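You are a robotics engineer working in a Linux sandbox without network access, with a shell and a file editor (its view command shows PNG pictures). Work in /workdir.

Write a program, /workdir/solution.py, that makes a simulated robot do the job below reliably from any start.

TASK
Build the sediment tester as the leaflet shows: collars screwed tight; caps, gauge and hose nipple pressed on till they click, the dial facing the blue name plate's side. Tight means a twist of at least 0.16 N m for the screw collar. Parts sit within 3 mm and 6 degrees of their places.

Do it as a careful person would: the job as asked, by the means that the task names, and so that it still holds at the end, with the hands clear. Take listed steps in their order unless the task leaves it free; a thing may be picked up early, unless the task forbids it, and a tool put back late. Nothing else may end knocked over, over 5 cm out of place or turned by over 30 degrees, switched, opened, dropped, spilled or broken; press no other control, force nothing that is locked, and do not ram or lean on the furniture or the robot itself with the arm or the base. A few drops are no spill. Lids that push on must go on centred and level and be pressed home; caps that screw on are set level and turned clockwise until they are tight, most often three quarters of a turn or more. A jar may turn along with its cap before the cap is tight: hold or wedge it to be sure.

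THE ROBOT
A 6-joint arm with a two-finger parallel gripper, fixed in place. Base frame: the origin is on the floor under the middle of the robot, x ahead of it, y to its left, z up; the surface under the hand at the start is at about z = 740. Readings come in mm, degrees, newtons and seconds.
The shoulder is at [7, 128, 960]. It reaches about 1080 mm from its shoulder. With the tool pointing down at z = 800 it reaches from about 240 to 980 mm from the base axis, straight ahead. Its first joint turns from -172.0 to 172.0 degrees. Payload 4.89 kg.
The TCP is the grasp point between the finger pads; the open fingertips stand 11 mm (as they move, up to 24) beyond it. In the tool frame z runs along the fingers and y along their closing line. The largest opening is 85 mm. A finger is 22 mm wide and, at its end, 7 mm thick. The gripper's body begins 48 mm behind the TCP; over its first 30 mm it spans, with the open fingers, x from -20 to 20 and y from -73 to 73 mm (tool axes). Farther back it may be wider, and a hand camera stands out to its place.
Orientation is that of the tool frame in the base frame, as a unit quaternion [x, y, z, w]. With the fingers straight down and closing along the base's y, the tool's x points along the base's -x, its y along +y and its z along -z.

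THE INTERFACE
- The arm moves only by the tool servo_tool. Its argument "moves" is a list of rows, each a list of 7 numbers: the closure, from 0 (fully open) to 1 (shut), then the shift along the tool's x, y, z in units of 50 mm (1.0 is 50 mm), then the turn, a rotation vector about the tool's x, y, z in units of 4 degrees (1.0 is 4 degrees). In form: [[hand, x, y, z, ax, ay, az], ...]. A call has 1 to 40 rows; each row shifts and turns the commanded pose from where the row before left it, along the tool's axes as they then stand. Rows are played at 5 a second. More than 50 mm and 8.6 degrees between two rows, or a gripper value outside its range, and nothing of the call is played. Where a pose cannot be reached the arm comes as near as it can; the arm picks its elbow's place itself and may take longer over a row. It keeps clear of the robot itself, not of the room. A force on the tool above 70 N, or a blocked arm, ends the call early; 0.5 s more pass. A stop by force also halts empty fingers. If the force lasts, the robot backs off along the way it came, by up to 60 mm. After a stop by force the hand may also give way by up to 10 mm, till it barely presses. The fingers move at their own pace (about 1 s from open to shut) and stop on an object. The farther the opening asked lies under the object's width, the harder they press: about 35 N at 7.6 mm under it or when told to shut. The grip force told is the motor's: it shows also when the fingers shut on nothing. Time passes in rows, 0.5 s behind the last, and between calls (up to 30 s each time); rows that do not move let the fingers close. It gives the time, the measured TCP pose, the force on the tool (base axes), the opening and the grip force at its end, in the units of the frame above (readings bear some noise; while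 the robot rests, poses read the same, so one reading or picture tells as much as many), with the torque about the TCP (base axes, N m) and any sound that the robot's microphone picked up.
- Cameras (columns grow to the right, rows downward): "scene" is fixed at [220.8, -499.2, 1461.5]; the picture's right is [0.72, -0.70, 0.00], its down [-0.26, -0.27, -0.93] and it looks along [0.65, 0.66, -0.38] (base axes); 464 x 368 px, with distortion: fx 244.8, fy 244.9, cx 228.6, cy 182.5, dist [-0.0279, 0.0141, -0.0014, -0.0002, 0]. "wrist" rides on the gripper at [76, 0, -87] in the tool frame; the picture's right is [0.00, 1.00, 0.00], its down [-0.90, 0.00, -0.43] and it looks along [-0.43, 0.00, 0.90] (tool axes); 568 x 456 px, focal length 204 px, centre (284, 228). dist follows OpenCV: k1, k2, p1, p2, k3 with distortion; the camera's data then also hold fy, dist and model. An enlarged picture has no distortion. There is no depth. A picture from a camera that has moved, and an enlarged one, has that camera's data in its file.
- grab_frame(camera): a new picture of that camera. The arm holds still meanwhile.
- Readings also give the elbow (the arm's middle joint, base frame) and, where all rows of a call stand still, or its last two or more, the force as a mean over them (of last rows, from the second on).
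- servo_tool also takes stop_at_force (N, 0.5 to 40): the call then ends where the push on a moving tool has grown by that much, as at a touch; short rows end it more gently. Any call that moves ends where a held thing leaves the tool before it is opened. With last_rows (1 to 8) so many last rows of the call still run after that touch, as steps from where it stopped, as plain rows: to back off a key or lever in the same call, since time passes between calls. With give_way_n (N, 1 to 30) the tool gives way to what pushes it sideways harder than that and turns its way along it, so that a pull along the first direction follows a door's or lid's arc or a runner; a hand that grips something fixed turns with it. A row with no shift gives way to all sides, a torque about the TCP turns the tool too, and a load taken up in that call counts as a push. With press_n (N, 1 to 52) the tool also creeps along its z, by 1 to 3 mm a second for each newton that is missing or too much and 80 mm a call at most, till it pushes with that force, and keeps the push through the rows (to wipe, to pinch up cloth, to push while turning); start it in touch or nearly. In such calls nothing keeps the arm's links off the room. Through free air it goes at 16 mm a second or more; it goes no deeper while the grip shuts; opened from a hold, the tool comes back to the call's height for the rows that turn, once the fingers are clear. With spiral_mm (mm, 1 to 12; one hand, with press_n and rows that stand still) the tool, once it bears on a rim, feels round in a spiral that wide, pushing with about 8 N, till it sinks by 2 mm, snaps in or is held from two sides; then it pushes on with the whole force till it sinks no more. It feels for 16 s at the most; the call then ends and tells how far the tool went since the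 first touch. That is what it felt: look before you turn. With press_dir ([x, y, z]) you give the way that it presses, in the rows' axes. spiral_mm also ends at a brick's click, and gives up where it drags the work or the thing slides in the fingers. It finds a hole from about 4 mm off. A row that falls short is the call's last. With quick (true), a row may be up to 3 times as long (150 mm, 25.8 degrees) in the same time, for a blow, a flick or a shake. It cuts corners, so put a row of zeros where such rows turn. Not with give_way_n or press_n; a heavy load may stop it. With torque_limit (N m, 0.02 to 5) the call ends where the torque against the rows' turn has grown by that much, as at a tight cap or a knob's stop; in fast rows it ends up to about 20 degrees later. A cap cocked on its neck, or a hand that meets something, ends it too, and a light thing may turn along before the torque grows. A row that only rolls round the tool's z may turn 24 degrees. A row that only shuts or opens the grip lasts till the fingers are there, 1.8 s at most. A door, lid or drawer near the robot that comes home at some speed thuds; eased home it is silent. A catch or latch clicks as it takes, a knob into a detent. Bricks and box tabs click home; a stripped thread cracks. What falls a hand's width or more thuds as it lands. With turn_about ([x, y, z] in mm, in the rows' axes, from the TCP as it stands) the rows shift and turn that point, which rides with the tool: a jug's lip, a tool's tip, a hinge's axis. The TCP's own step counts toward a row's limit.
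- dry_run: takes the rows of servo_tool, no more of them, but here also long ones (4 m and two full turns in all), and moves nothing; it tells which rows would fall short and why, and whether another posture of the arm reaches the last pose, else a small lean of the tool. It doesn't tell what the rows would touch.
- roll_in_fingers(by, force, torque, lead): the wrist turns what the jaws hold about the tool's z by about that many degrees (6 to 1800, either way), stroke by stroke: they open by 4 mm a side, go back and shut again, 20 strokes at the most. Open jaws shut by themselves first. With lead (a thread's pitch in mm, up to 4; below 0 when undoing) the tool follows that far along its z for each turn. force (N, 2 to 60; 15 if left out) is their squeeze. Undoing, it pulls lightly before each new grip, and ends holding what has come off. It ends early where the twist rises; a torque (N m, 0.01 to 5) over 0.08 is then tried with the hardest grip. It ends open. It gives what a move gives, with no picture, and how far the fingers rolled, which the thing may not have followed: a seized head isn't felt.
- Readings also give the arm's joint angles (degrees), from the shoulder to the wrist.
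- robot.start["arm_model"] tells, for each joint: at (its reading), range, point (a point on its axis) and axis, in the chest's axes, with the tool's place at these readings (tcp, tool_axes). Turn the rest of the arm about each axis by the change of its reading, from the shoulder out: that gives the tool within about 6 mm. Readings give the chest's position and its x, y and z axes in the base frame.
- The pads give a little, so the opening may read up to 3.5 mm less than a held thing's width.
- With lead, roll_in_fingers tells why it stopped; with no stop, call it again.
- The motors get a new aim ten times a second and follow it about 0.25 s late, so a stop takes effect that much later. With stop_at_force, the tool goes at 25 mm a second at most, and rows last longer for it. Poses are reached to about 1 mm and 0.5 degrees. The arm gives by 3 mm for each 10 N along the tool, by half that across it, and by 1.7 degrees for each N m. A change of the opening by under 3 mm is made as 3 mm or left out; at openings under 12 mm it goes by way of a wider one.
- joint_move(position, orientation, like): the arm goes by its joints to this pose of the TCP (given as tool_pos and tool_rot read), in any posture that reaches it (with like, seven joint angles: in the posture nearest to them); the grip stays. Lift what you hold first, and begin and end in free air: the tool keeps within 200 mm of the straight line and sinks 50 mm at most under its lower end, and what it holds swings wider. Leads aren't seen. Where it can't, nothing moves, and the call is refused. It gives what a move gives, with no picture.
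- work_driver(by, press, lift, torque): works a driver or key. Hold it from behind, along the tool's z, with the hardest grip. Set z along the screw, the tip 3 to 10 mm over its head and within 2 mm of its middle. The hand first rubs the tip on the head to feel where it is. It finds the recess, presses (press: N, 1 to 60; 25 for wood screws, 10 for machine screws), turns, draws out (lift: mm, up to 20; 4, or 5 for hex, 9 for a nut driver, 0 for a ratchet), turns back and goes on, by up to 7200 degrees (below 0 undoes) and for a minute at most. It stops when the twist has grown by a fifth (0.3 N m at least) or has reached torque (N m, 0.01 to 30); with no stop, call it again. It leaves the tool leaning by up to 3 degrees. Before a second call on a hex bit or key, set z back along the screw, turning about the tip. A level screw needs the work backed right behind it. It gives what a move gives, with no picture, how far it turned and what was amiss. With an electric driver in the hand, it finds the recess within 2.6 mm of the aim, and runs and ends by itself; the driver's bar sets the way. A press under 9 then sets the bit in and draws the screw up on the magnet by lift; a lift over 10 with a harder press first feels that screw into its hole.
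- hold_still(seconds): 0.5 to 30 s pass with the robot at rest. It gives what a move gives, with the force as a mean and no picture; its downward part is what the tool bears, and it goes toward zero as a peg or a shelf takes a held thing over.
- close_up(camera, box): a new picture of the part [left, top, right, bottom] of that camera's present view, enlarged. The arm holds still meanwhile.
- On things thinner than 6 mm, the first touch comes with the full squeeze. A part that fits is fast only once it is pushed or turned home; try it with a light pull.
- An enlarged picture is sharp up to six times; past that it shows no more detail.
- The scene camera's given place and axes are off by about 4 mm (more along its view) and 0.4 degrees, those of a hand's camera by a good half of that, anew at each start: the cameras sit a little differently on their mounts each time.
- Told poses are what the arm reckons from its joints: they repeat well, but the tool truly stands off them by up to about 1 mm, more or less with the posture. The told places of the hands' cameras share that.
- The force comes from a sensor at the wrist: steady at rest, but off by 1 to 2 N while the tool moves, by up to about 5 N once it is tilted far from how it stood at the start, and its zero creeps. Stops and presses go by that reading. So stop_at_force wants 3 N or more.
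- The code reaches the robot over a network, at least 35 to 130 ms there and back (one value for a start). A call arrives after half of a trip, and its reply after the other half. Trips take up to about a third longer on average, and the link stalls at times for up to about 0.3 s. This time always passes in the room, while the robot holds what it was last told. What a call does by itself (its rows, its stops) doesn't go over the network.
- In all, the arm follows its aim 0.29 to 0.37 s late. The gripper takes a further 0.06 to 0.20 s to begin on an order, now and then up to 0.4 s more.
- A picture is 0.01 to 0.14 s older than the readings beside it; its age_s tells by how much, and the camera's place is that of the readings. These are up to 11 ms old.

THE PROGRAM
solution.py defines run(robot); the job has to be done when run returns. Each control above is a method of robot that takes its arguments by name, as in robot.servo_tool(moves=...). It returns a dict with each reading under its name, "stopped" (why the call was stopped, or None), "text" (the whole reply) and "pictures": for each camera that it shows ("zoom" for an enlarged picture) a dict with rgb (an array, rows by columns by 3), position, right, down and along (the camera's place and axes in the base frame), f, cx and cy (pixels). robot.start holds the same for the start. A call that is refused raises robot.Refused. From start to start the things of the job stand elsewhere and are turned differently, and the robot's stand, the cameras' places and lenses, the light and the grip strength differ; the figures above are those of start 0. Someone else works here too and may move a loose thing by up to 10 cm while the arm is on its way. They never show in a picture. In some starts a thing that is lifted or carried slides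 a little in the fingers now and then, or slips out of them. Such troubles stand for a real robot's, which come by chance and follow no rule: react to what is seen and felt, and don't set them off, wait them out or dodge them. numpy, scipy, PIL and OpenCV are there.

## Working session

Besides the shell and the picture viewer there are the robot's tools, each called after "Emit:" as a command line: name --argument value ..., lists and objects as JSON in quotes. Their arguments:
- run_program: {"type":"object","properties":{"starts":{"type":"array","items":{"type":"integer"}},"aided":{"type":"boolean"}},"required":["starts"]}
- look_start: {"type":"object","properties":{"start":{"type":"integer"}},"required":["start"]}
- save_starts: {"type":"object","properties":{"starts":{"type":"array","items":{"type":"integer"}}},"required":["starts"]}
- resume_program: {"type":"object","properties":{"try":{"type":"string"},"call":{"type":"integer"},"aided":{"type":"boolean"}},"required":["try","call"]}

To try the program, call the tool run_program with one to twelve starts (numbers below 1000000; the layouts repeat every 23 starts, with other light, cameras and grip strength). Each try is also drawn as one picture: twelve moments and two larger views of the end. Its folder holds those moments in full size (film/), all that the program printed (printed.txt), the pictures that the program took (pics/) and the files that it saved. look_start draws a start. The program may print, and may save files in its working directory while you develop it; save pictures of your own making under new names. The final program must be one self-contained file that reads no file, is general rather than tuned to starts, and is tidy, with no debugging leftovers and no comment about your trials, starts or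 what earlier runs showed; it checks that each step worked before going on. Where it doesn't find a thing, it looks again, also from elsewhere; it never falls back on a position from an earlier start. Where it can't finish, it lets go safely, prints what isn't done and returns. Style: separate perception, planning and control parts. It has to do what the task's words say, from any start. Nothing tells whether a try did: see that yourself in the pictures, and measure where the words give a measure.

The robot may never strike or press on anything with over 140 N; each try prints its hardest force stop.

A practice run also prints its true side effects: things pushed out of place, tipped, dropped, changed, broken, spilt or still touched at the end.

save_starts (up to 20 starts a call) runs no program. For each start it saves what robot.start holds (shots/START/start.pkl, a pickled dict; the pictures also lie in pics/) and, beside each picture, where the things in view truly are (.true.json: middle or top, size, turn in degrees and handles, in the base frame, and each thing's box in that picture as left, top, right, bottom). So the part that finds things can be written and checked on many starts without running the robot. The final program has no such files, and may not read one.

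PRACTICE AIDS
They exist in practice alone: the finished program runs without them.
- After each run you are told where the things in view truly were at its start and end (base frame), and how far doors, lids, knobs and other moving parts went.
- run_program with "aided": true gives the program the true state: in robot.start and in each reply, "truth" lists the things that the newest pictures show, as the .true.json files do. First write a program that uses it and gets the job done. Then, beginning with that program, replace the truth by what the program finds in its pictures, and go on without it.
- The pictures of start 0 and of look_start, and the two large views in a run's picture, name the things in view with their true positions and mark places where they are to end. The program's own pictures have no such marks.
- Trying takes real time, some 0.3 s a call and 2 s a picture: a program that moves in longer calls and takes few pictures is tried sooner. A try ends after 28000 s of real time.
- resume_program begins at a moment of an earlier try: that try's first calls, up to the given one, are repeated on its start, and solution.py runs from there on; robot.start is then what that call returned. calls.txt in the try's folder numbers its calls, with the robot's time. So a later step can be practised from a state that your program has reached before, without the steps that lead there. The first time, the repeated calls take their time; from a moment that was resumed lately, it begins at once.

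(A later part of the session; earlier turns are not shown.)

```bash
cd /workdir; cat src/70_job.py
```

```text
SQUEEZE = 14.0


class Handler:
    """Takes parts up and sets them down."""

    SEEN = 0.25

    def __init__(self, pilot, planner, surveyor):
        self.pilot, self.planner, self.surveyor = pilot, planner, surveyor
        self.arm, self.camera, self.scene = pilot.arm, pilot.camera, pilot.scene
        self.transfer = None

    def approach(self, tool):
        """Brings the fingers in along their own line, feeling for anything in the way."""
        self.pilot.move([backed(tool, 35), backed(tool, 7)], step=5, rest=0, stop_at_force=7)
        self.pilot.move([tool], step=2, stop_at_force=5)

    def withdraw(self, opening):
        self.arm.grip(opening)
        self.pilot.carried = None
        self.pilot.move([backed(self.arm.aim, 12), backed(self.arm.aim)], step=13, rest=2)

    def pinch(self, width):
        """Takes a flat pad with the fingertips on the top that it lies on; squeezed hard, it would slip under them."""
        arm = self.arm
        arm.grip(width + 4.5)
        arm.touch(-5 * Z, 3, step=0.6)
        for under in (1.2, 1.5, 1.8):
            arm.grip(width - under)
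            if arm.squeeze > 1.5:
                return
            arm.grip(width + 4.5)

    def take(self, transfer):
        """Takes a part up as planned. Returns False if it lies otherwise than the plan supposed."""
        pilot, arm, thing = self.pilot, self.arm, transfer.thing
        pilot.go(backed(transfer.take.tool), transfer.take.opening)
        planned = thing.pose
        self.surveyor.sight(thing)
        tool = thing.pose @ inverse(planned) @ transfer.take.tool
        gap = pilot.room(thing).clearance([tool], transfer.take.opening)[0]
        if norm(tool[:3, 3] - transfer.take.tool[:3, 3]) > 4 or norm(rotation_between(tool, transfer.take.tool)) > 6 or gap < 0.3:
            return False
        self.approach(tool)
        if thing.kind is PAD and carry(tool, fingertip(transfer.width) * Z)[2] > thing.pose[2, 3]:
            self.pinch(transfer.width)
        else:
            arm.grip(transfer.width - (3 if thing.kind is PAD else SQUEEZE))
        pilot.carried, pilot.held, self.transfer = thing, inverse(arm.pose) @ thing.pose, transfer
        pilot.check_hold()
        pilot.move([shifted(arm.aim, LIFT * Z)], step=7, rest=0)
        return True

    def look_in_hand(self, view):
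        pilot = self.pilot
        held, merit = find_in_hand(view, pilot.carried.kind, pilot.held)
        if merit > self.SEEN:
            pilot.held = held

    def look_at_base(self, seat, views, reach):
        """Fixes the pose of what a seat's part goes onto."""
        base, pilot = seat.base, self.pilot
        company = [thing for thing in seat.stack.values() if thing is not base and base.kind is SUPPORT]
        blockers = blockers_of(self.scene.near(base.top, [base, *company, pilot.carried, *self.scene.of(MANIFOLD)]))
        views[-1].hiders = [(pilot.carried.kind.model, views[-1].tool @ pilot.held)]
        pose, merit = find_standing(views, base, blockers, reach, company=company)
        if merit < self.SEEN:
            self.surveyor.upsets.append(base.top)
            raise Trouble("cannot make out the %s" % base.kind.name)
        base.pose = pose

    def hover(self, places, stop):
        """Brings the held part over its place, looking at both. Returns the part's goal and the stop to leave it at."""
        pilot, seat, kind = self.pilot, places.seat, self.pilot.carried.kind
        goal, views = stop.tool @ pilot.held, []
        offset = goal[:3, 3] - seat.pose[:3, 3] if seat else None
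        if seat and pilot.go_past(seat.base.top, stop.tool):
            views.append(self.camera.view(seat.base.top, 75))
            self.look_at_base(seat, views, 6)
            goal = placed(goal, seat.pose[:3, 3] + offset)
        for _ in range(3):
            tool = goal @ inverse(pilot.held)
            pilot.go(shifted(tool, places.rise * Z))
            middle = carry(self.arm.pose @ pilot.held, kind.model.middle)
            view = self.camera.view(middle - 10 * Z, kind.model.span + 45)
            self.look_in_hand(view)
            if seat:
                self.look_at_base(seat, views + [view], 1 if views else 6)
                goal = placed(goal, seat.pose[:3, 3] + offset)
            moved = inverse(tool) @ goal @ inverse(pilot.held)
            if norm(moved[:3, 3]) < 3 and norm(rotation_between(np.eye(4), moved)) < 4:
                break
        return goal

    def lower(self, goal, entry, slack, drift):
        """Lets the held part down by feel, drifting sideways. Returns whether it came to within slack of its goal's height."""
        pilot, arm = self.pilot, self.arm
        above = shifted(goal, (entry + 2) * Z) @ inverse(pilot.held)
        pilot.move([above], step=5, rest=0, stop_at_force=7)
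        arm.settle(above, pilot.held[:3, 3])
        arm.touch(drift - (entry + 10) * Z)
        pilot.check_hold()
        return carry(arm.pose, pilot.held[:3, 3])[2] - goal[2, 3] < slack

    def leave(self, places, stop):
        """Sets the held part down in one of the places and lets go."""
        pilot, arm, thing, seat = self.pilot, self.arm, self.pilot.carried, places.seat
        entry, slack = (seat.fitting.entry, seat.fitting.slack) if seat else (4, 3)
        for attempt in range(8):
            goal = self.hover(places, stop)
            aim = shifted(goal, 0.7 * (attempt > 1) * heading(120 * attempt + 60 * (attempt > 4)))
            drift = flat(seat.site.pose[:3, 3] - goal[:3, 3]) if seat and seat.kind is COLLAR else np.zeros(3)
            if self.lower(aim, entry, slack, drift):
                thing.pose = arm.pose @ pilot.held
                if thing.kind is PAD:
                    arm.grip(self.transfer.width + 1.5)
                return self.withdraw(stop.opening)
            pilot.move([placed(arm.aim, [*arm.aim[:2, 3], stop.tool[2, 3] + places.rise])], step=8, rest=0)
            stop = Stop(goal @ inverse(pilot.held), stop.opening, stop.cost)
        raise Trouble("it does not go down into its place")

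    def free_hand(self):
        """After a step has failed: notes a part that slipped, puts back one that is still held, and backs away."""
        pilot, arm, thing = self.pilot, self.arm, self.pilot.carried
        arm.rest(1.0)
        if thing is not None and arm.holds:
            home = thing.pose @ inverse(pilot.held)
            arm.follow([shifted(arm.aim, LIFT * Z)], step=7)
            pilot.go(shifted(home, LIFT * Z))
            arm.touch(-(LIFT + 2) * Z)
            thing.pose = arm.pose @ pilot.held
            return self.withdraw(self.transfer.take.opening)
        if thing is not None:
            pilot.carried = None
            self.surveyor.lose(thing, carry(arm.pose @ pilot.held, thing.kind.model.middle))
        if arm.holds:
            arm.grip(arm.opening + 8)
        room = pilot.room()
        ways = [backed(arm.aim), shifted(arm.aim, STAND_OFF * Z)]
        arm.follow([ways[int(np.argmax(room.clearance([blend(arm.aim, way, 0.3) for way in ways], arm.opening)))]], step=13)


class Assembler:
    """Fills the seats one after another, checking each step and trying again where one fails."""

    TRIES = 16

    def __init__(self, robot):
        self.scene = Scene()
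        self.pilot = Pilot(robot, self.scene)
        self.arm, self.camera = self.pilot.arm, self.pilot.camera
        self.surveyor, self.planner = Surveyor(self.pilot), Planner(self.scene, self.pilot.linkage)
        self.handler = Handler(self.pilot, self.planner, self.surveyor)

    def inspect(self, seat, thing):
        """Looks from where the hand is how a part sits. Returns its shift from the seat's pose."""
        view = self.camera.view(thing.middle, thing.kind.model.span + 35)
        blockers = blockers_of(self.scene.near(thing.middle, [thing, *self.scene.of(MANIFOLD)]))
        pose, merit = find_standing([view], thing, blockers, 3, sway=2)
        if merit < Handler.SEEN:
            self.surveyor.lose(thing, thing.middle)
            raise Trouble("it is not in its place")
        thing.pose = pose
        return pose[:3, 3] - seat.pose[:3, 3]

    def move_part(self, seat):
        """Moves a loose part into the seat, or else to where it can be taken better."""
        self.surveyor.find_again(seat.kind)
        transfer = self.planner.next_transfer(seat)
        if transfer is None:
            raise Trouble("none lies where it can be taken")
        if not self.handler.take(transfer):
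            return
        thing = transfer.thing
        self.handler.leave(transfer.places, transfer.leave)
        if transfer.places.final:
            if thing.kind is PAD:
                thing.pose = seat.pose
            shift = self.inspect(seat, thing)
            if norm(shift[:2]) > 2.5 or thing.tilt > 6:
                raise Trouble("it sits askew")
            thing.seat, seat.stack[thing.kind] = seat, thing

    def upright_tool(self, thing, point, opening, yaws=range(0, 360, 15)):
        """The handiest tool pose that has the fingertips straight down at a point on a fitted part."""
        tools = np.array([tool_down(point + fingertip(opening) * Z, yaw) for yaw in yaws])
        stop = best_stop(self.pilot.room(thing), tools, stop_costs(self.pilot.linkage, tools, STAND_OFF), opening, LIFT, 25)
        if stop is None:
            raise Trouble("there is no room for the hand")
        return stop.tool

    def tighten(self, seat):
        """Screws a collar down stroke by stroke, then by small steps till the twist shows that it is tight."""
        pilot, arm, collar = self.pilot, self.arm, seat.part
        width, opening = 55.5, 63.0
        axis = seat.site.pose[:2, 3]
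        for stroke in range(7):
            tool = tool_down([*axis, collar.top[2] - 5.5 + fingertip(width)], 0)
            tool = pilot.linkage.rolled(tool, -150)
            if stroke:
                roll = pilot.linkage.roll(arm.aim)
                pilot.move([pilot.linkage.rolled(tool, angle) for angle in np.linspace(roll, -150, 5)], swing=7.5)
            else:
                pilot.go(backed(tool), opening)
                self.handler.approach(tool)
            arm.grip(width - SQUEEZE)
            if not arm.holds:
                raise Trouble("the fingers miss the collar")
            height, running = arm.position[2], True
            while running and pilot.linkage.roll(arm.pose) < 100:
                running = arm.follow([arm.aim @ turn(Z, 60)], swing=8, press_n=5, torque_limit=0.25)
            while not running and arm.twist < 0.28 and pilot.linkage.roll(arm.pose) < 160:
                arm.follow([arm.aim @ turn(Z, 3)], swing=3)
            twist = arm.twist
            collar.pose = shifted(collar.pose, (arm.position[2] - height) * Z)
            arm.grip(opening)
            arm.aim = arm.pose.copy()
            if twist >= 0.28:
                pilot.move([backed(arm.aim, 70)], step=13, rest=2)
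                if self.inspect(seat, collar)[2] > -4:
                    raise Trouble("it binds before it is down")
                seat.base.pose = placed(seat.site.pose, [*axis, seat.base.pose[2, 3]])
                return
        raise Trouble("it does not get tight")

    def check_dial(self, seat):
        """Looks at the gauge in its port from the front or the back; if it faces away, it counts as loose again."""
        gauge = seat.part
        yaws = bearing(gauge.pose[:3, 1]) + np.array([-25, 0, 25, 155, 180, 205])
        if self.pilot.go_to_see(gauge.middle, 220, (35, 25), yaws):
            if faces_away(self.camera.view(gauge.middle, 110), gauge.pose):
                gauge.pose = gauge.pose @ turn(Z, 180)
                seat.vacate()
                raise Trouble("its dial faces the wrong way")

    def turn_true(self, seat):
        """Takes the gauge by its faces and turns it in its port till the dial faces the name plate's side."""
        pilot, arm, gauge = self.pilot, self.arm, seat.part
        yaw = bearing(gauge.pose[:3, 0])
        tool = self.upright_tool(gauge, carry(gauge.pose, 27 * Z), 18, [yaw, yaw + 180])
        pilot.go(backed(tool), 30)
        self.handler.approach(tool)
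        arm.grip(18 - SQUEEZE)
        if not arm.holds:
            raise Trouble("the fingers miss the gauge")
        upright = with_axis(gauge.pose[:3, 3], Z, gauge.pose[:3, 0])
        gauge.pose = placed(seat.pose, [*seat.pose[:2, 3], gauge.pose[2, 3]])
        arm.follow([gauge.pose @ inverse(upright) @ tool], swing=3, stop_at_force=20)
        self.handler.withdraw(30)

    def press_home(self, seat):
        """Pushes a part down with the shut fingers till it clicks, and feels how high it then stands."""
        pilot, arm, part = self.pilot, self.arm, seat.part
        top = np.array([*part.top[:2], seat.pose[2, 3] + part.kind.top])
        yaws = bearing(seat.pose[:3, 0]) + np.arange(0, 360, 180 if part.kind is GAUGE else 15)
        tool = self.upright_tool(part, top, 0, yaws)
        pilot.go(backed(tool, 25), 0)
        clicks = arm.clicks
        for force in (26, 38):
            pilot.move([backed(tool, 7)], step=6)
            arm.touch(-30 * Z, force)
            pilot.move([backed(tool, 4)], step=4)
            arm.touch(-9 * Z, 3, step=0.6)
            proud = arm.position[2] - tool[2, 3]
            if arm.clicks > clicks or proud < 0.7:
                pilot.move([backed(tool)], step=13, rest=2)
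                part.pose = placed(part.pose, seat.pose[:3, 3])
                self.inspect(seat, part)
                return
        raise Trouble("it does not click")

    def fasten(self, seat):
        if seat.kind is COLLAR:
            self.tighten(seat)
        if seat.kind is GAUGE:
            self.check_dial(seat)
            self.turn_true(seat)
        if seat.kind in PUSH_FITS:
            self.press_home(seat)

    def fill(self, seat):
        """One more go at a seat."""
        if seat.part is None:
            self.move_part(seat)
        if seat.part is not None:
            self.fasten(seat)
            seat.done = True

    def rise(self):
        """Takes the hand straight up, well clear of everything."""
        top = placed(self.arm.aim, [*self.arm.position[:2], self.scene.bench + 330])
        self.arm.follow([self.pilot.linkage.within_reach(top)], step=25)

    def prepare(self):
        self.rise()
        self.surveyor.survey()

    def build(self):
        """Works through the seats till all are filled or one of them fails again and again."""
        self.prepare()
        troubled = False
        while not all(seat.done for seat in self.scene.seats):
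            seat = next(seat for seat in self.scene.seats if not seat.done)
            seat.tries += 1
            if seat.tries > self.TRIES:
                raise Trouble("a %s cannot be fitted" % seat.kind.name)
            try:
                if troubled:
                    self.handler.free_hand()
                troubled = False
                self.fill(seat)
            except Trouble as trouble:
                print("%s: %s" % (seat.kind.name, trouble))
                troubled = True

    def finish(self):
        """Leaves the hand empty and clear of the tester."""
        try:
            if self.pilot.carried is not None or self.arm.holds:
                self.handler.free_hand()
        except Trouble:
            self.arm.grip(self.arm.opening + 12)
        self.rise()


def run(robot):
    assembler = Assembler(robot)
    try:
        assembler.build()
        print("The tester is built.")
    except Trouble as trouble:
        left = [seat.kind.name for seat in assembler.scene.seats if not seat.done]
        print("Stopped, as %s. Not fitted: %s." % (trouble, ", ".join(left) or "any of the parts"))
    assembler.finish()
```

```bash
cd /workdir; cat src/20_fit.py; cat src/40_plan.py
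```

```text
# =============================================================================
# Perception
# =============================================================================

class View:
    """One picture with its camera's pose (x right, y down, z along the view).

    hiders are the models, with their poses, of what the hand carried in front of the camera.
    """

    def __init__(self, rgb, pose, f, cx, cy, tool=None, opening=85.0):
        self.rgb, self.pose, self.f = rgb, pose, f
        self.centre = np.array([cx, cy]) - 0.5
        self.tool, self.opening, self.hiders = tool, opening, []
        self.eye = pose[:3, 3]
        self.size = np.array(rgb.shape[1::-1])
        self.smooth = cv2.GaussianBlur(rgb.astype(np.float32), (0, 0), 0.9)
        self._slopes = {}

    def project(self, points):
        local = carry(inverse(self.pose), points)
        return self.f * local[..., :2] / np.maximum(local[..., 2:], 1.0) + self.centre

    def rays(self, pixels):
        xy = (np.asarray(pixels, float) - self.centre) / self.f
        return np.concatenate([xy, np.ones_like(xy[..., :1])], -1) @ self.pose[:3, :3].T

    def at_height(self, pixels, z):
        rays = self.rays(pixels)
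        return self.eye + rays * (z - self.eye[2]) / np.minimum(rays[..., 2:], -1e-3)

    def scale(self, point):
        """Pixels to the millimetre at a point."""
        return self.f / max((point - self.eye) @ self.pose[:3, 2], 1.0)

    def shows(self, pixels, border=2):
        return ((pixels >= border) & (pixels <= self.size - 1 - border)).all(-1)

    def sample(self, pixels, image=None):
        pixels = np.asarray(pixels, np.float32)
        grid = pixels if pixels.ndim == 3 else pixels[None]
        values = cv2.remap(self.smooth if image is None else image, grid[..., 0], grid[..., 1], cv2.INTER_LINEAR,
                           borderMode=cv2.BORDER_REPLICATE)
        return values if pixels.ndim == 3 else values[0]

    def slopes(self, blur):
        """Brightness slopes of the three colours along x and y, on a square-root scale."""
        if blur not in self._slopes:
            tone = cv2.GaussianBlur(np.sqrt(self.rgb.astype(np.float32) + 10) * 22, (0, 0), blur)
            self._slopes[blur] = [cv2.Sobel(tone, cv2.CV_32F, dx, 1 - dx, scale=blur / 8) for dx in (1, 0)]
        return self._slopes[blur]

    def edge_strength(self, pixels, normals, blur):
        """How much of an edge runs across the normals at the pixels (a grid of rows by columns)."""
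        gx, gy = (self.sample(pixels, g) for g in self.slopes(blur))
        nx, ny = normals[:, None, 0:1], normals[:, None, 1:2]
        across = np.sqrt(((gx * nx + gy * ny) ** 2).mean(-1))
        along = np.sqrt(((gy * nx - gx * ny) ** 2).mean(-1))
        return np.maximum(across - along, 0)

    def behind_hand(self, points):
        """Which points the gripper hides."""
        if self.tool is None:
            return np.zeros(points.shape[:-1], bool)
        to_tool = inverse(self.tool)
        eye, local = carry(to_tool, self.eye), carry(to_tool, points)
        hidden = np.zeros(local.shape[:-1], bool)
        for low, high in hand_boxes(self.opening):
            with np.errstate(divide="ignore", invalid="ignore"):
                t0, t1 = (low - eye) / (local - eye), (high - eye) / (local - eye)
            enter, leave = np.minimum(t0, t1).max(-1), np.maximum(t0, t1).min(-1)
            hidden |= (enter < leave) & (enter < 1) & (leave > 0)
        return hidden

    def covered(self):
        """The mask of the pixels that the gripper covers."""
        grid = np.stack(np.meshgrid(*(np.arange(2, n, 4) for n in self.size)), -1)
        mask = cv2.dilate(self.behind_hand(self.eye + 300 * self.rays(grid)).astype(np.uint8), np.ones((5, 5), np.uint8))
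        return cv2.resize(mask, tuple(int(n) for n in self.size), interpolation=cv2.INTER_NEAREST) > 0


class Fit:
    """A model's pose in pictures; support is the share of its edges that the pictures bear out."""

    def __init__(self, pose, support, dots=0):
        self.pose, self.support, self.dots = pose, support, dots


RAY_STEPS = np.concatenate([np.arange(0.7, 12, 0.7), np.arange(12, 90, 1.8)])


def visible_edges(view, model, pose, blockers=()):
    """Model-frame points of the edges that the view shows, with their normals in the picture."""
    eye = carry(inverse(pose), view.eye)
    spacing = float(np.clip(7 / view.scale(pose[:3, 3]), 0.6, 4))
    points, tangents = model.edges(eye, spacing)
    world = carry(pose, points)
    keep = view.shows(view.project(world), 4) & ~view.behind_hand(world)
    points, tangents = points[keep], tangents[keep]
    sight = points[:, None] + RAY_STEPS[:, None] * unit(eye - points)[:, None]
    hidden = model.contains(sight).any(1)
    for other, other_pose in [*blockers, *view.hiders]:
        hidden |= other.contains(carry(inverse(other_pose) @ pose, sight)).any(1)
    points, tangents = points[~hidden], tangents[~hidden]
    along = unit(view.project(carry(pose, points + 0.1 * tangents)) - view.project(carry(pose, points)))
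    return points, along[:, ::-1] * [-1, 1]


def match_edges(view, pixels, normals, reach):
    """Offset along each normal to the likeliest edge within reach, and that edge's strength."""
    offsets = np.linspace(-reach - 1, reach + 1, int(4 * min(reach + 1, 12)) + 1)
    blur = 1.0 if reach < 8 else 1.8
    strength = view.edge_strength(pixels[:, None] + offsets[:, None] * normals[:, None], normals, blur)
    before, middle, after = strength[:, :-2], strength[:, 1:-1], strength[:, 2:]
    merit = np.where((middle >= before) & (middle > after), middle ** 0.5 * np.exp(-(offsets[1:-1] / reach) ** 2), 0)
    best = merit.argmax(1)
    before, middle, after = (a[np.arange(len(best)), best] for a in (before, middle, after))
    fraction = np.clip(0.5 * (after - before) / np.maximum(2 * middle - before - after, 1e-6), -0.5, 0.5)
    return offsets[1:-1][best] + fraction * (offsets[1] - offsets[0]), np.where(merit.max(1) > 0, middle, 0)


def dark_marks(view, scale, floor=10):
    """How much darker than their surroundings the pixels of narrow marks are, from 0 to 1."""
    grey = view.smooth.mean(2)
    size = 2 * int(1.4 * scale) + 3
    around = cv2.morphologyEx(grey, cv2.MORPH_CLOSE, cv2.getStructuringElement(cv2.MORPH_ELLIPSE, (size, size)))
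    return (around - grey) / (around + floor)


def find_dots(view, scale):
    """Centres of the dark specks that have the size of a screen's holes."""
    depth = dark_marks(view, scale)
    _, _, stats, centres = cv2.connectedComponentsWithStats((depth > (0.3 if scale > 2.5 else 0.15)).astype(np.uint8))
    area, extent = stats[1:, 4] / scale ** 2, stats[1:, 2:4].max(1) / scale
    return centres[1:][(area > 0.35) & (area < 5.5) & (extent < 3.4)]


def match_dots(view, model, pose, dots):
    """Each dot with the nearest point of the model's rings: points, picture normals and offsets."""
    to_model = inverse(pose)
    eye, rays = carry(to_model, view.eye), view.rays(dots) @ to_model[:3, :3].T
    if not len(dots) or not len(model.dots) or eye[2] < model.dots[0, 1] + 10:
        return np.zeros((0, 3)), np.zeros((0, 2)), np.zeros(0)
    height = model.dots[0, 1]
    spots = (eye + rays * (height - eye[2]) / rays[:, 2:]) * [1, 1, 0]
    gaps = np.abs(np.linalg.norm(spots, axis=1)[:, None] - model.dots[:, 0])
    keep = gaps.min(1) < 1.6
    outward = unit(spots[keep])
    points = outward * model.dots[gaps.argmin(1)[keep], :1] + height * Z
    pixels = view.project(carry(pose, points))
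    normals = unit(view.project(carry(pose, points + 0.1 * np.cross(Z, outward))) - pixels)[:, ::-1] * [-1, 1]
    return points, normals, ((dots[keep] - pixels) * normals).sum(1)


def slide_to_edges(view, model, pose, reach, blockers=(), normal=None, steps=14):
    """The pose, slid across the view (or in the plane with this normal) to where its edges fit best, and its merit."""
    points, normals = visible_edges(view, model, pose, blockers)
    if len(points) < 10:
        return pose, 0.0
    pick = slice(None, None, max(1, len(points) // 130))
    world, normals = carry(pose, points[pick]), normals[pick]
    plane = with_axis((0, 0, 0), pose[:3, 3] - view.eye if normal is None else normal)
    pixel = 1 / view.scale(pose[:3, 3])
    step = max(reach / steps, pixel)
    ticks = np.arange(-int(reach / step), int(reach / step) + 1) * step
    shifts = (ticks[:, None, None] * plane[:3, 0] + ticks[:, None] * plane[:3, 1]).reshape(-1, 3)
    blur = 1.0 if step < 1.8 * pixel else 1.8 if step < 3.5 * pixel else 3.0
    pixels = view.project(world[:, None] + shifts)
    strength = view.edge_strength(pixels, normals, blur) * view.shows(pixels)
    merit = (strength / (strength + 4)).mean(0)
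    return shifted(pose, shifts[merit.argmax()]), float(merit.max())


def fit_model(views, model, pose, spread, axes=None, blockers=(), reach=1.2, anchor=None, pivot=(0, 0, 0)):
    """Pulls the model's edges onto those of the pictures.

    spread tells how far the model may shift (mm) and turn (degrees, about the pivot) from the anchor
    pose along and about the given axes; reach is how far (mm) edges are looked for at first.
    """
    axes = np.eye(3) if axes is None else axes[:3, :3]
    anchor = pose if anchor is None else anchor
    stiffness = 1 / np.concatenate([spread[:3], np.radians(spread[3:])]) ** 2
    dots = [find_dots(v, v.scale(pose[:3, 3])) if len(model.dots) else None for v in views]
    borne, total, dot_count = 0, 0, 0
    for share in (1, 0.7, 0.45, 0.25, 0, 0):
        centre = carry(pose, pivot)
        rows, gaps, weights, widths = [], [], [], []
        borne, total, dot_count = 0, 0, 0
        for view, specks in zip(views, dots):
            span = max(2.0, share * reach * view.scale(centre))
            points, normals = visible_edges(view, model, pose, blockers)
            if len(points) < 5:
                continue
            gap, strength = match_edges(view, view.project(carry(pose, points)), normals, span)
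            weight = np.clip((strength - 0.5) / 4, 0, 1)
            borne, total = borne + int(((strength > 0.9) & (np.abs(gap) < 1.5)).sum()), total + len(gap)
            if specks is not None and share < 0.5:
                more, more_normals, more_gap = match_dots(view, model, pose, specks)
                points, normals = np.vstack([points, more]), np.vstack([normals, more_normals])
                gap, weight = np.concatenate([gap, more_gap]), np.concatenate([weight, np.full(len(more), 4.0)])
                dot_count += int((np.abs(more_gap) < max(1.0, 0.3 * view.scale(centre))).sum())
            world = carry(pose, points)
            pixels = view.project(world)
            pull = np.stack([((view.project(world + 0.01 * a) - pixels) * normals).sum(1) * 100 for a in np.eye(3)], 1)
            rows.append(np.hstack([pull @ axes, np.cross(world - centre, pull) @ axes]))
            gaps.append(gap)
            weights.append(weight)
            widths.append(np.full(len(gap), max(0.6, span / 3)))
        if not rows:
            break
        rows, gaps, weights, widths = np.vstack(rows), *map(np.concatenate, (gaps, weights, widths))
        drift = np.concatenate([(centre - carry(anchor, pivot)) @ axes,
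                                Rotation.from_matrix(pose[:3, :3] @ anchor[:3, :3].T).as_rotvec() @ axes])
        step = np.zeros(6)
        for _ in range(6):
            w = weights / (1 + ((gaps - rows @ step) / widths) ** 2) / (8 * widths ** 2)
            step = np.linalg.solve(rows.T @ (w[:, None] * rows) + np.diag(stiffness), rows.T @ (w * gaps) - stiffness * drift)
        swing = frame(rotation=Rotation.from_rotvec(axes @ step[3:]).as_matrix())
        pose = frame(centre + axes @ step[:3]) @ swing @ frame(-centre) @ pose
    return Fit(pose, borne / max(total, 30), dot_count)


# =============================================================================
# Planning
# =============================================================================

class Linkage:
    """The arm's shape: a swivel, two long links in one plane and a wrist that is set off from that plane."""

    ROLL_LIMIT, LEAN_LIMIT = 168.0, 62.0

    def __init__(self, start):
        model = start["arm_model"]
        base, shoulder, _, elbow, knuckle, bend, flange = np.array(model["point"], float)
        side, bend_axis = np.array(model["axis"], float)[[1, 5]]
        wrist = bend + bend_axis * ((flange - bend) @ bend_axis)
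        self.base = base + start["chest position"]
        self.reach = norm(np.cross(elbow - shoulder, side)) + norm(np.cross(knuckle - elbow, side)) - 9
        self.offset, self.link, self.hand = (bend - base) @ side, norm(wrist - bend), norm(model["tcp"] - wrist)

    def posture(self, tools):
        """For tool poses: the last joint's roll, the span of the long links, and the middles of the wrist's housings."""
        x, z = tools[..., :3, 0], tools[..., :3, 2]
        wrist = tools[..., :3, 3] - self.hand * z
        dx, dy, _ = np.moveaxis(wrist - self.base, -1, 0)
        swivel = np.arctan2(dy, dx) - np.arcsin(self.offset / np.maximum(np.hypot(dx, dy), self.offset))
        side = np.stack([-np.sin(swivel), np.cos(swivel), 0 * swivel], -1)
        back = unit(np.cross(side, z))
        knuckle = wrist + self.link * back
        forearm_end = knuckle - self.offset * side
        roll = np.degrees(np.arctan2((np.cross(back, x) * z).sum(-1), (back * x).sum(-1)))
        return roll, np.linalg.norm(forearm_end - self.base, axis=-1), np.stack([knuckle, forearm_end], -2)

    def roll(self, tool):
        return float(self.posture(tool)[0])

    def rolled(self, tool, roll):
        """The tool, turned about its z till the last joint has this angle."""
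        return tool @ turn(Z, roll - self.roll(tool))

    def within_reach(self, tool):
        """The tool, drawn in toward the base as far as the arm needs."""
        for _ in range(4):
            excess = self.posture(tool)[1] - self.reach
            if excess > 0:
                tool = shifted(tool, 1.1 * excess * unit(flat(self.base - tool[:3, 3])))
        return tool

    def strain(self, tools):
        """How awkward tool poses are for the arm; infinite where it cannot take them."""
        roll, span, _ = self.posture(tools)
        lean = np.degrees(np.arccos(np.clip(-tools[..., 2, 2], -1, 1)))
        cost = (lean / 28) ** 2 + 0.5 * (roll / self.ROLL_LIMIT) ** 2 + (np.maximum(span - self.reach + 40, 0) / 28) ** 2
        able = (span < self.reach) & (span > 0.3 * self.reach) & (np.abs(roll) < self.ROLL_LIMIT) & (lean < self.LEAN_LIMIT)
        return np.where(able, cost, np.inf)


class Room:
    """What the hand has to keep clear of: the bench, the things on it, and whatever stands beyond them.

    Beyond the ground between the robot and the known things, the hand keeps inside a bowl that widens upward.
    """

    CELL, CELLS, FAR = 6.0, 440, 30.0
    BOWL_SLOPE, BOWL_DEPTH, HOUSING = 0.55, 290.0, 62.0

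    def __init__(self, linkage, bench, things, without=None):
        self.linkage, self.bench = linkage, bench
        self.blocks = [block for thing in things if thing is not without for block in thing.blocks]
        ground = np.zeros((self.CELLS, self.CELLS), np.uint8)
        for thing in things:
            hull = cv2.convexHull(self.cells(np.vstack([carry(thing.pose, thing.kind.model.skin), linkage.base])))
            cv2.fillConvexPoly(ground, hull, 1)
            cv2.polylines(ground, [hull], True, 1, int((30 if thing.kind in FIXTURES or thing.seat else 90) / self.CELL))
        ground = cv2.morphologyEx(ground, cv2.MORPH_CLOSE, cv2.getStructuringElement(cv2.MORPH_ELLIPSE, (21, 21)))
        beyond = np.minimum(cv2.distanceTransform(1 - ground, cv2.DIST_L2, 5), self.CELLS) * self.CELL
        self.bowl = np.minimum(beyond / self.BOWL_SLOPE, self.BOWL_DEPTH) + bench

    def cells(self, points):
        return np.clip(np.round(points[..., :2] / self.CELL) + self.CELLS // 2, 0, self.CELLS - 1).astype(np.int32)

    def gaps(self, points, floor, far):
        """The least distance to a floor or a thing for each set of points (sets by points by 3), up to far."""
        gaps = np.minimum((points[..., 2] - floor).min(1), far)
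        low, high = points.min((0, 1)), points.max((0, 1))
        for block in self.blocks:
            middle, size = block.pose[:3, 3], block.extent + far
            if (middle + size > low).all() and (middle - size < high).all():
                near = np.nonzero((np.abs(points - middle) < size).all(-1))
                np.minimum.at(gaps, near[0], block.distance(points[near]))
        return gaps

    def clearance(self, tools, opening, load=None, spacing=4.0):
        """The least distance to anything for each tool pose; load are the tool-frame points of what is held."""
        tools = np.asarray(tools)
        skin = hand_skin(int(round(opening)), spacing)
        skin = skin if load is None else np.vstack([skin, load])
        points = skin @ tools[:, :3, :3].transpose(0, 2, 1) + tools[:, None, :3, 3]
        cells = self.cells(points)
        housings = self.gaps(self.linkage.posture(tools)[2], self.bench, self.FAR + self.HOUSING) - self.HOUSING
        return np.minimum(self.gaps(points, self.bowl[cells[..., 1], cells[..., 0]], self.FAR), housings)

    def route(self, start, goal, opening, load=None):
        """Poses that lead from start to goal, over whatever lies between."""
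        linkage = self.linkage
        rolls = linkage.roll(start), linkage.roll(goal)
        count = int(max(norm(goal[:3, 3] - start[:3, 3]) / 40, abs(rolls[1] - rolls[0]) / 7.5,
                        norm(rotation_between(start, goal)) / 7.5)) + 1
        polar = np.array([(bearing(p), norm(p[:2]), p[2]) for p in (start[:3, 3] - linkage.base, goal[:3, 3] - linkage.base)])
        line = []
        for share in np.linspace(0, 1, count + 1):
            angle, radius, height = (1 - share, share) @ polar
            tool = with_axis(linkage.base + radius * heading(angle) + height * Z, (1 - share) * start[:3, 2] + share * goal[:3, 2])
            line.append(linkage.rolled(tool, np.interp(share, (0, 1), rolls)))
        ends = self.clearance([start, goal], opening, load, 8.0)
        best, best_slack = None, -np.inf
        for height in np.arange(min(start[2, 3], goal[2, 3]), self.bench + self.BOWL_DEPTH + 80, 20):
            raised = [linkage.within_reach(shifted(pose, max(height - pose[2, 3], 0) * Z)) for pose in line]
            path = [start] + raised + [goal]
            checks = np.array([a + share * (b - a) for a, b in zip(path, path[1:])
                               for share in np.linspace(0, 1, int(norm(b[:3, 3] - a[:3, 3]) / 20) + 2)[1:]])
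            wanted = np.full(len(checks), 22.0)
            for end, gap in zip((start, goal), ends):
                turned = np.linalg.norm(checks[:, :3, :3] - end[:3, :3], axis=(1, 2))
                away = np.linalg.norm(checks[:, :2, 3] - end[:2, 3], axis=1) + 50 * turned
                wanted = np.minimum(wanted, min(gap, 10) - 1 + 0.6 * away)
            slack = (self.clearance(checks, opening, load, 8.0) - wanted).min()
            if slack > best_slack:
                best, best_slack = path, slack
            if slack >= 0:
                break
        return [b for a, b in zip(best, best[1:]) if np.abs(b - a).max() > 1e-3] or [goal]

    def viewpoint(self, tools, near, opening, load=None):
        """Of the tool poses, the one that is free and handiest coming from the pose near; None if there is none."""
        tools = np.array(tools)
        cost = self.linkage.strain(tools) + np.abs(self.linkage.posture(tools)[0] - self.linkage.roll(near)) / 60
        for index in np.argsort(cost):
            if np.isfinite(cost[index]) and self.clearance(tools[[index]], opening, load, 8.0)[0] > 15:
                return tools[index]
        return None


class Holds:
    """The ways to hold a kind of part: its poses in the tool frame, with the widths and costs of these holds."""

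    def __init__(self, kind):
        poses, self.widths, costs = [], [], []
        for grip, side, pitch in itertools.product(kind.grips, (1, -1), np.arange(0, 360, 7.5)):
            axes = with_axis(grip.centre, side * grip.closing, Z) @ turn(Z, pitch) @ turn(X, 90)
            contact = np.linspace(-grip.half, grip.half, 21)[:, None] * (grip.line @ axes[:3, :3])
            for (rank, bite), offset in itertools.product(enumerate(grip.bites), (0, -5, 5)):
                on_pad = (np.abs(contact[:, 0] - offset) < 10) & (contact[:, 2] < bite - 1.5) & (contact[:, 2] > bite - 36)
                overlap = 2 * grip.half * on_pad.mean()
                if overlap >= min(3.0, 1.9 * grip.half):
                    poses.append(inverse(axes @ frame((offset, 0, bite - fingertip(grip.width)))))
                    self.widths.append(grip.width)
                    costs.append(grip.cost + 8 / min(overlap, 20) + 0.1 * rank + 0.15 * abs(offset))
        self.poses, self.costs, self.kind = np.array(poses), np.array(costs), kind
        self.inverses = np.linalg.inv(self.poses)

    def fits_hand(self, index):
        """Whether the part stays off all but the finger pads."""
        skin = carry(self.inverses[index], hand_skin(int(round(self.widths[index])) + 3, 4.0))
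        return all(block.distance(skin).min() > 0.3 for block in self.kind.blocks)


holds_of = functools.lru_cache(maxsize=None)(Holds)


class Places:
    """Poses in which a part may be left, with their costs. It comes down into them from rise mm above.

    seat is the seat that they lie at, if any; final tells whether the part is to stay there.
    """

    def __init__(self, poses, costs, rise, seat=None, final=False):
        self.poses, self.costs, self.rise, self.seat, self.final = np.array(poses), np.array(costs, float), rise, seat, final


class Stop:
    """A tool pose at which a part is taken or left, with the opening to use there and its cost."""

    def __init__(self, tool, opening, cost):
        self.tool, self.opening, self.cost = tool, opening, cost


class Transfer:
    """A plan to move a thing: its pose in the tool frame, the grip's width, and the stops where it is taken and left."""

    def __init__(self, thing, places, held, width, take, leave, cost):
        self.thing, self.places, self.held, self.width = thing, places, held, width
        self.take, self.leave, self.cost = take, leave, cost


STAND_OFF, LIFT, HOVER = 50.0, 25.0, 14.0


def backed(tool, distance=STAND_OFF):
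    return tool @ frame((0, 0, -distance))


def stop_costs(linkage, tools, rise):
    """How awkward tool poses are, with the way up from them; a camera below the hand sees badly."""
    strain = np.maximum(linkage.strain(tools), linkage.strain(tools + frame(rise * Z) - np.eye(4)))
    return strain + 4 * np.maximum(-tools[..., 2, 0], 0)


def best_stop(room, tools, costs, width, rise, ceiling):
    """The cheapest of the tool poses where the open hand can come and go and the shut one can rise."""
    order = [i for i in np.argsort(costs) if costs[i] < ceiling]
    best, tries = None, 6
    for index, rough in zip(order, room.clearance(tools[order], width + 4, spacing=12.0) if order else []):
        tool = tools[index]
        if rough < 0.8 or costs[index] + 3 / min(rough, 10) >= ceiling or not tries:
            continue
        tries -= best is not None
        shut = room.clearance([shifted(tool, up * Z) for up in (0, rise / 3, 2 * rise / 3, rise)], width).min()
        for play in (14, 9, 5) if shut > 0.8 else ():
            gap = min(shut, room.clearance([backed(tool, back) for back in (0, 15, 32, STAND_OFF)], width + play).min())
            cost = costs[index] + 3 / min(gap, 10) + 5 / play if gap > 0.8 else np.inf
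            if cost < ceiling:
                best, ceiling = Stop(tool, width + play, cost), cost
            if gap >= min(shut, 10):
                break
    return best


def plan_leave(room, held, width, places, ceiling=40.0):
    """The cheapest stop at which a part that is held so can be left in one of the places; or None."""
    tools = places.poses @ inverse(held)
    return best_stop(room, tools, stop_costs(room.linkage, tools, places.rise) + places.costs, width, places.rise, ceiling)


def plan_transfer(room, thing, places, ceiling=25.0):
    """The cheapest way to bring a thing into one of the places; or None."""
    holds, linkage = holds_of(thing.kind), room.linkage
    starts = thing.pose @ thing.kind.spins
    steep = -np.cos(np.radians(linkage.LEAN_LIMIT))
    usable = np.nonzero(((starts[:, 2, :3] @ holds.inverses[:, :3, 2].T).min(0) < steep)
                        & ((places.poses[:, 2, :3] @ holds.inverses[:, :3, 2].T).min(0) < steep))[0]
    takes = starts @ holds.inverses[usable, None]
    take_costs = stop_costs(linkage, takes, LIFT)
    leave_costs = (stop_costs(linkage, places.poses @ holds.inverses[usable, None], places.rise) + places.costs).min(1)
    least = 3 / 10 + 5 / 14
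    bounds = holds.costs[usable] + take_costs.min(1) + leave_costs + 2 * least
    best, tries = None, 12
    for i in np.argsort(bounds):
        index, width = usable[i], holds.widths[usable[i]]
        if bounds[i] >= ceiling - 0.3 or not tries:
            break
        left = ceiling - holds.costs[index]
        take = best_stop(room, takes[i], take_costs[i], width, LIFT, left - leave_costs[i] - least)
        if take and holds.fits_hand(index):
            tries -= best is not None
            leave = plan_leave(room, holds.poses[index], width, places, left - take.cost)
            if leave:
                ceiling = holds.costs[index] + take.cost + leave.cost
                best = Transfer(thing, places, holds.poses[index], width, take, leave, ceiling)
    return best


class Planner:
    """Chooses the next move toward filling a seat."""

    def __init__(self, scene, linkage):
        self.scene, self.linkage = scene, linkage

    def room(self, without=None):
        return Room(self.linkage, self.scene.bench, self.scene.things, without)

    @staticmethod
    def seat_places(seat):
        """The seat itself; a gauge may go in somewhat askew, as it is turned true before it is pressed home."""
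        pose = shifted(seat.pose, PAD_DROP * (seat.kind is PAD) * Z)
        angles = np.array([0, -10, 10, -20, 20]) if seat.kind is GAUGE else np.arange(0, 360, 15)
        costs = np.abs(angles) / 10 * (seat.kind is GAUGE)
        return Places([pose @ turn(Z, angle) for angle in angles], costs, seat.fitting.clear + HOVER, seat, True)

    def port_places(self, seat, thing):
        """The port with the gauge facing wrong, in those ways from which it can be taken again and set right."""
        room, final = self.room(thing), self.seat_places(seat)
        poses = [seat.pose @ turn(Z, angle) for angle in range(45, 360, 45)]
        onward = [(pose, plan_transfer(room, Thing(GAUGE, pose), final)) for pose in poses]
        onward = [(pose, transfer.cost) for pose, transfer in onward if transfer]
        return Places(*zip(*onward), final.rise, seat) if onward else None

    def bench_places(self, thing):
        """Free spots of the bench, with the part as upright as it will lie and its head toward the robot."""
        scene, base = self.scene, self.linkage.base
        others = [block for other in scene.things if other is not thing for block in other.blocks]
        spots = np.array([(x, y, scene.bench) for x, y, _ in scene.bare]).reshape(-1, 3)
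        gaps = np.min([block.distance(spots + 10 * Z) for block in others], 0)
        costs = (np.linalg.norm(spots - thing.middle, axis=1) / 200 + np.abs(np.linalg.norm(spots - base, axis=1) - 650) / 100
                 + 150 / np.clip(gaps, 1, 150))
        chosen = []
        for i in np.argsort(costs):
            if len(chosen) < 3 and gaps[i] > 60 and all(norm(spots[i] - spots[j]) > 70 for j in chosen):
                chosen.append(i)
        poses, pose_costs = [], []
        for i, rest, yaw in itertools.product(chosen, thing.kind.rests, range(0, 360, 20)):
            pose = turn(Z, yaw) @ rest
            pose = shifted(pose, spots[i] - flat(carry(pose, thing.kind.model.middle)))
            cost = costs[i] - costs[chosen[0]] + angle_between(pose[:3, 2], Z) / 30 + 2 * pose[:3, 2] @ unit(flat(spots[i] - base))
            poses += list(pose @ thing.kind.spins[::2])
            pose_costs += [cost + 2] * len(thing.kind.spins[::2])
        return Places(poses, pose_costs, LIFT) if poses else None

    def next_transfer(self, seat):
        """A move of a loose part into the seat, or else to where it can be taken better; or None."""
        loose = [thing for thing in self.scene.of(seat.kind) if thing.seat is None]
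        loose.sort(key=lambda thing: norm(thing.middle - seat.pose[:3, 3]))
        stages = [lambda thing: self.seat_places(seat), lambda thing: seat.kind is GAUGE and self.port_places(seat, thing),
                  self.bench_places]
        for stage, thing in itertools.product(stages, loose):
            places = stage(thing)
            transfer = places and plan_transfer(self.room(thing), thing, places)
            if transfer:
                return transfer
        return None
```

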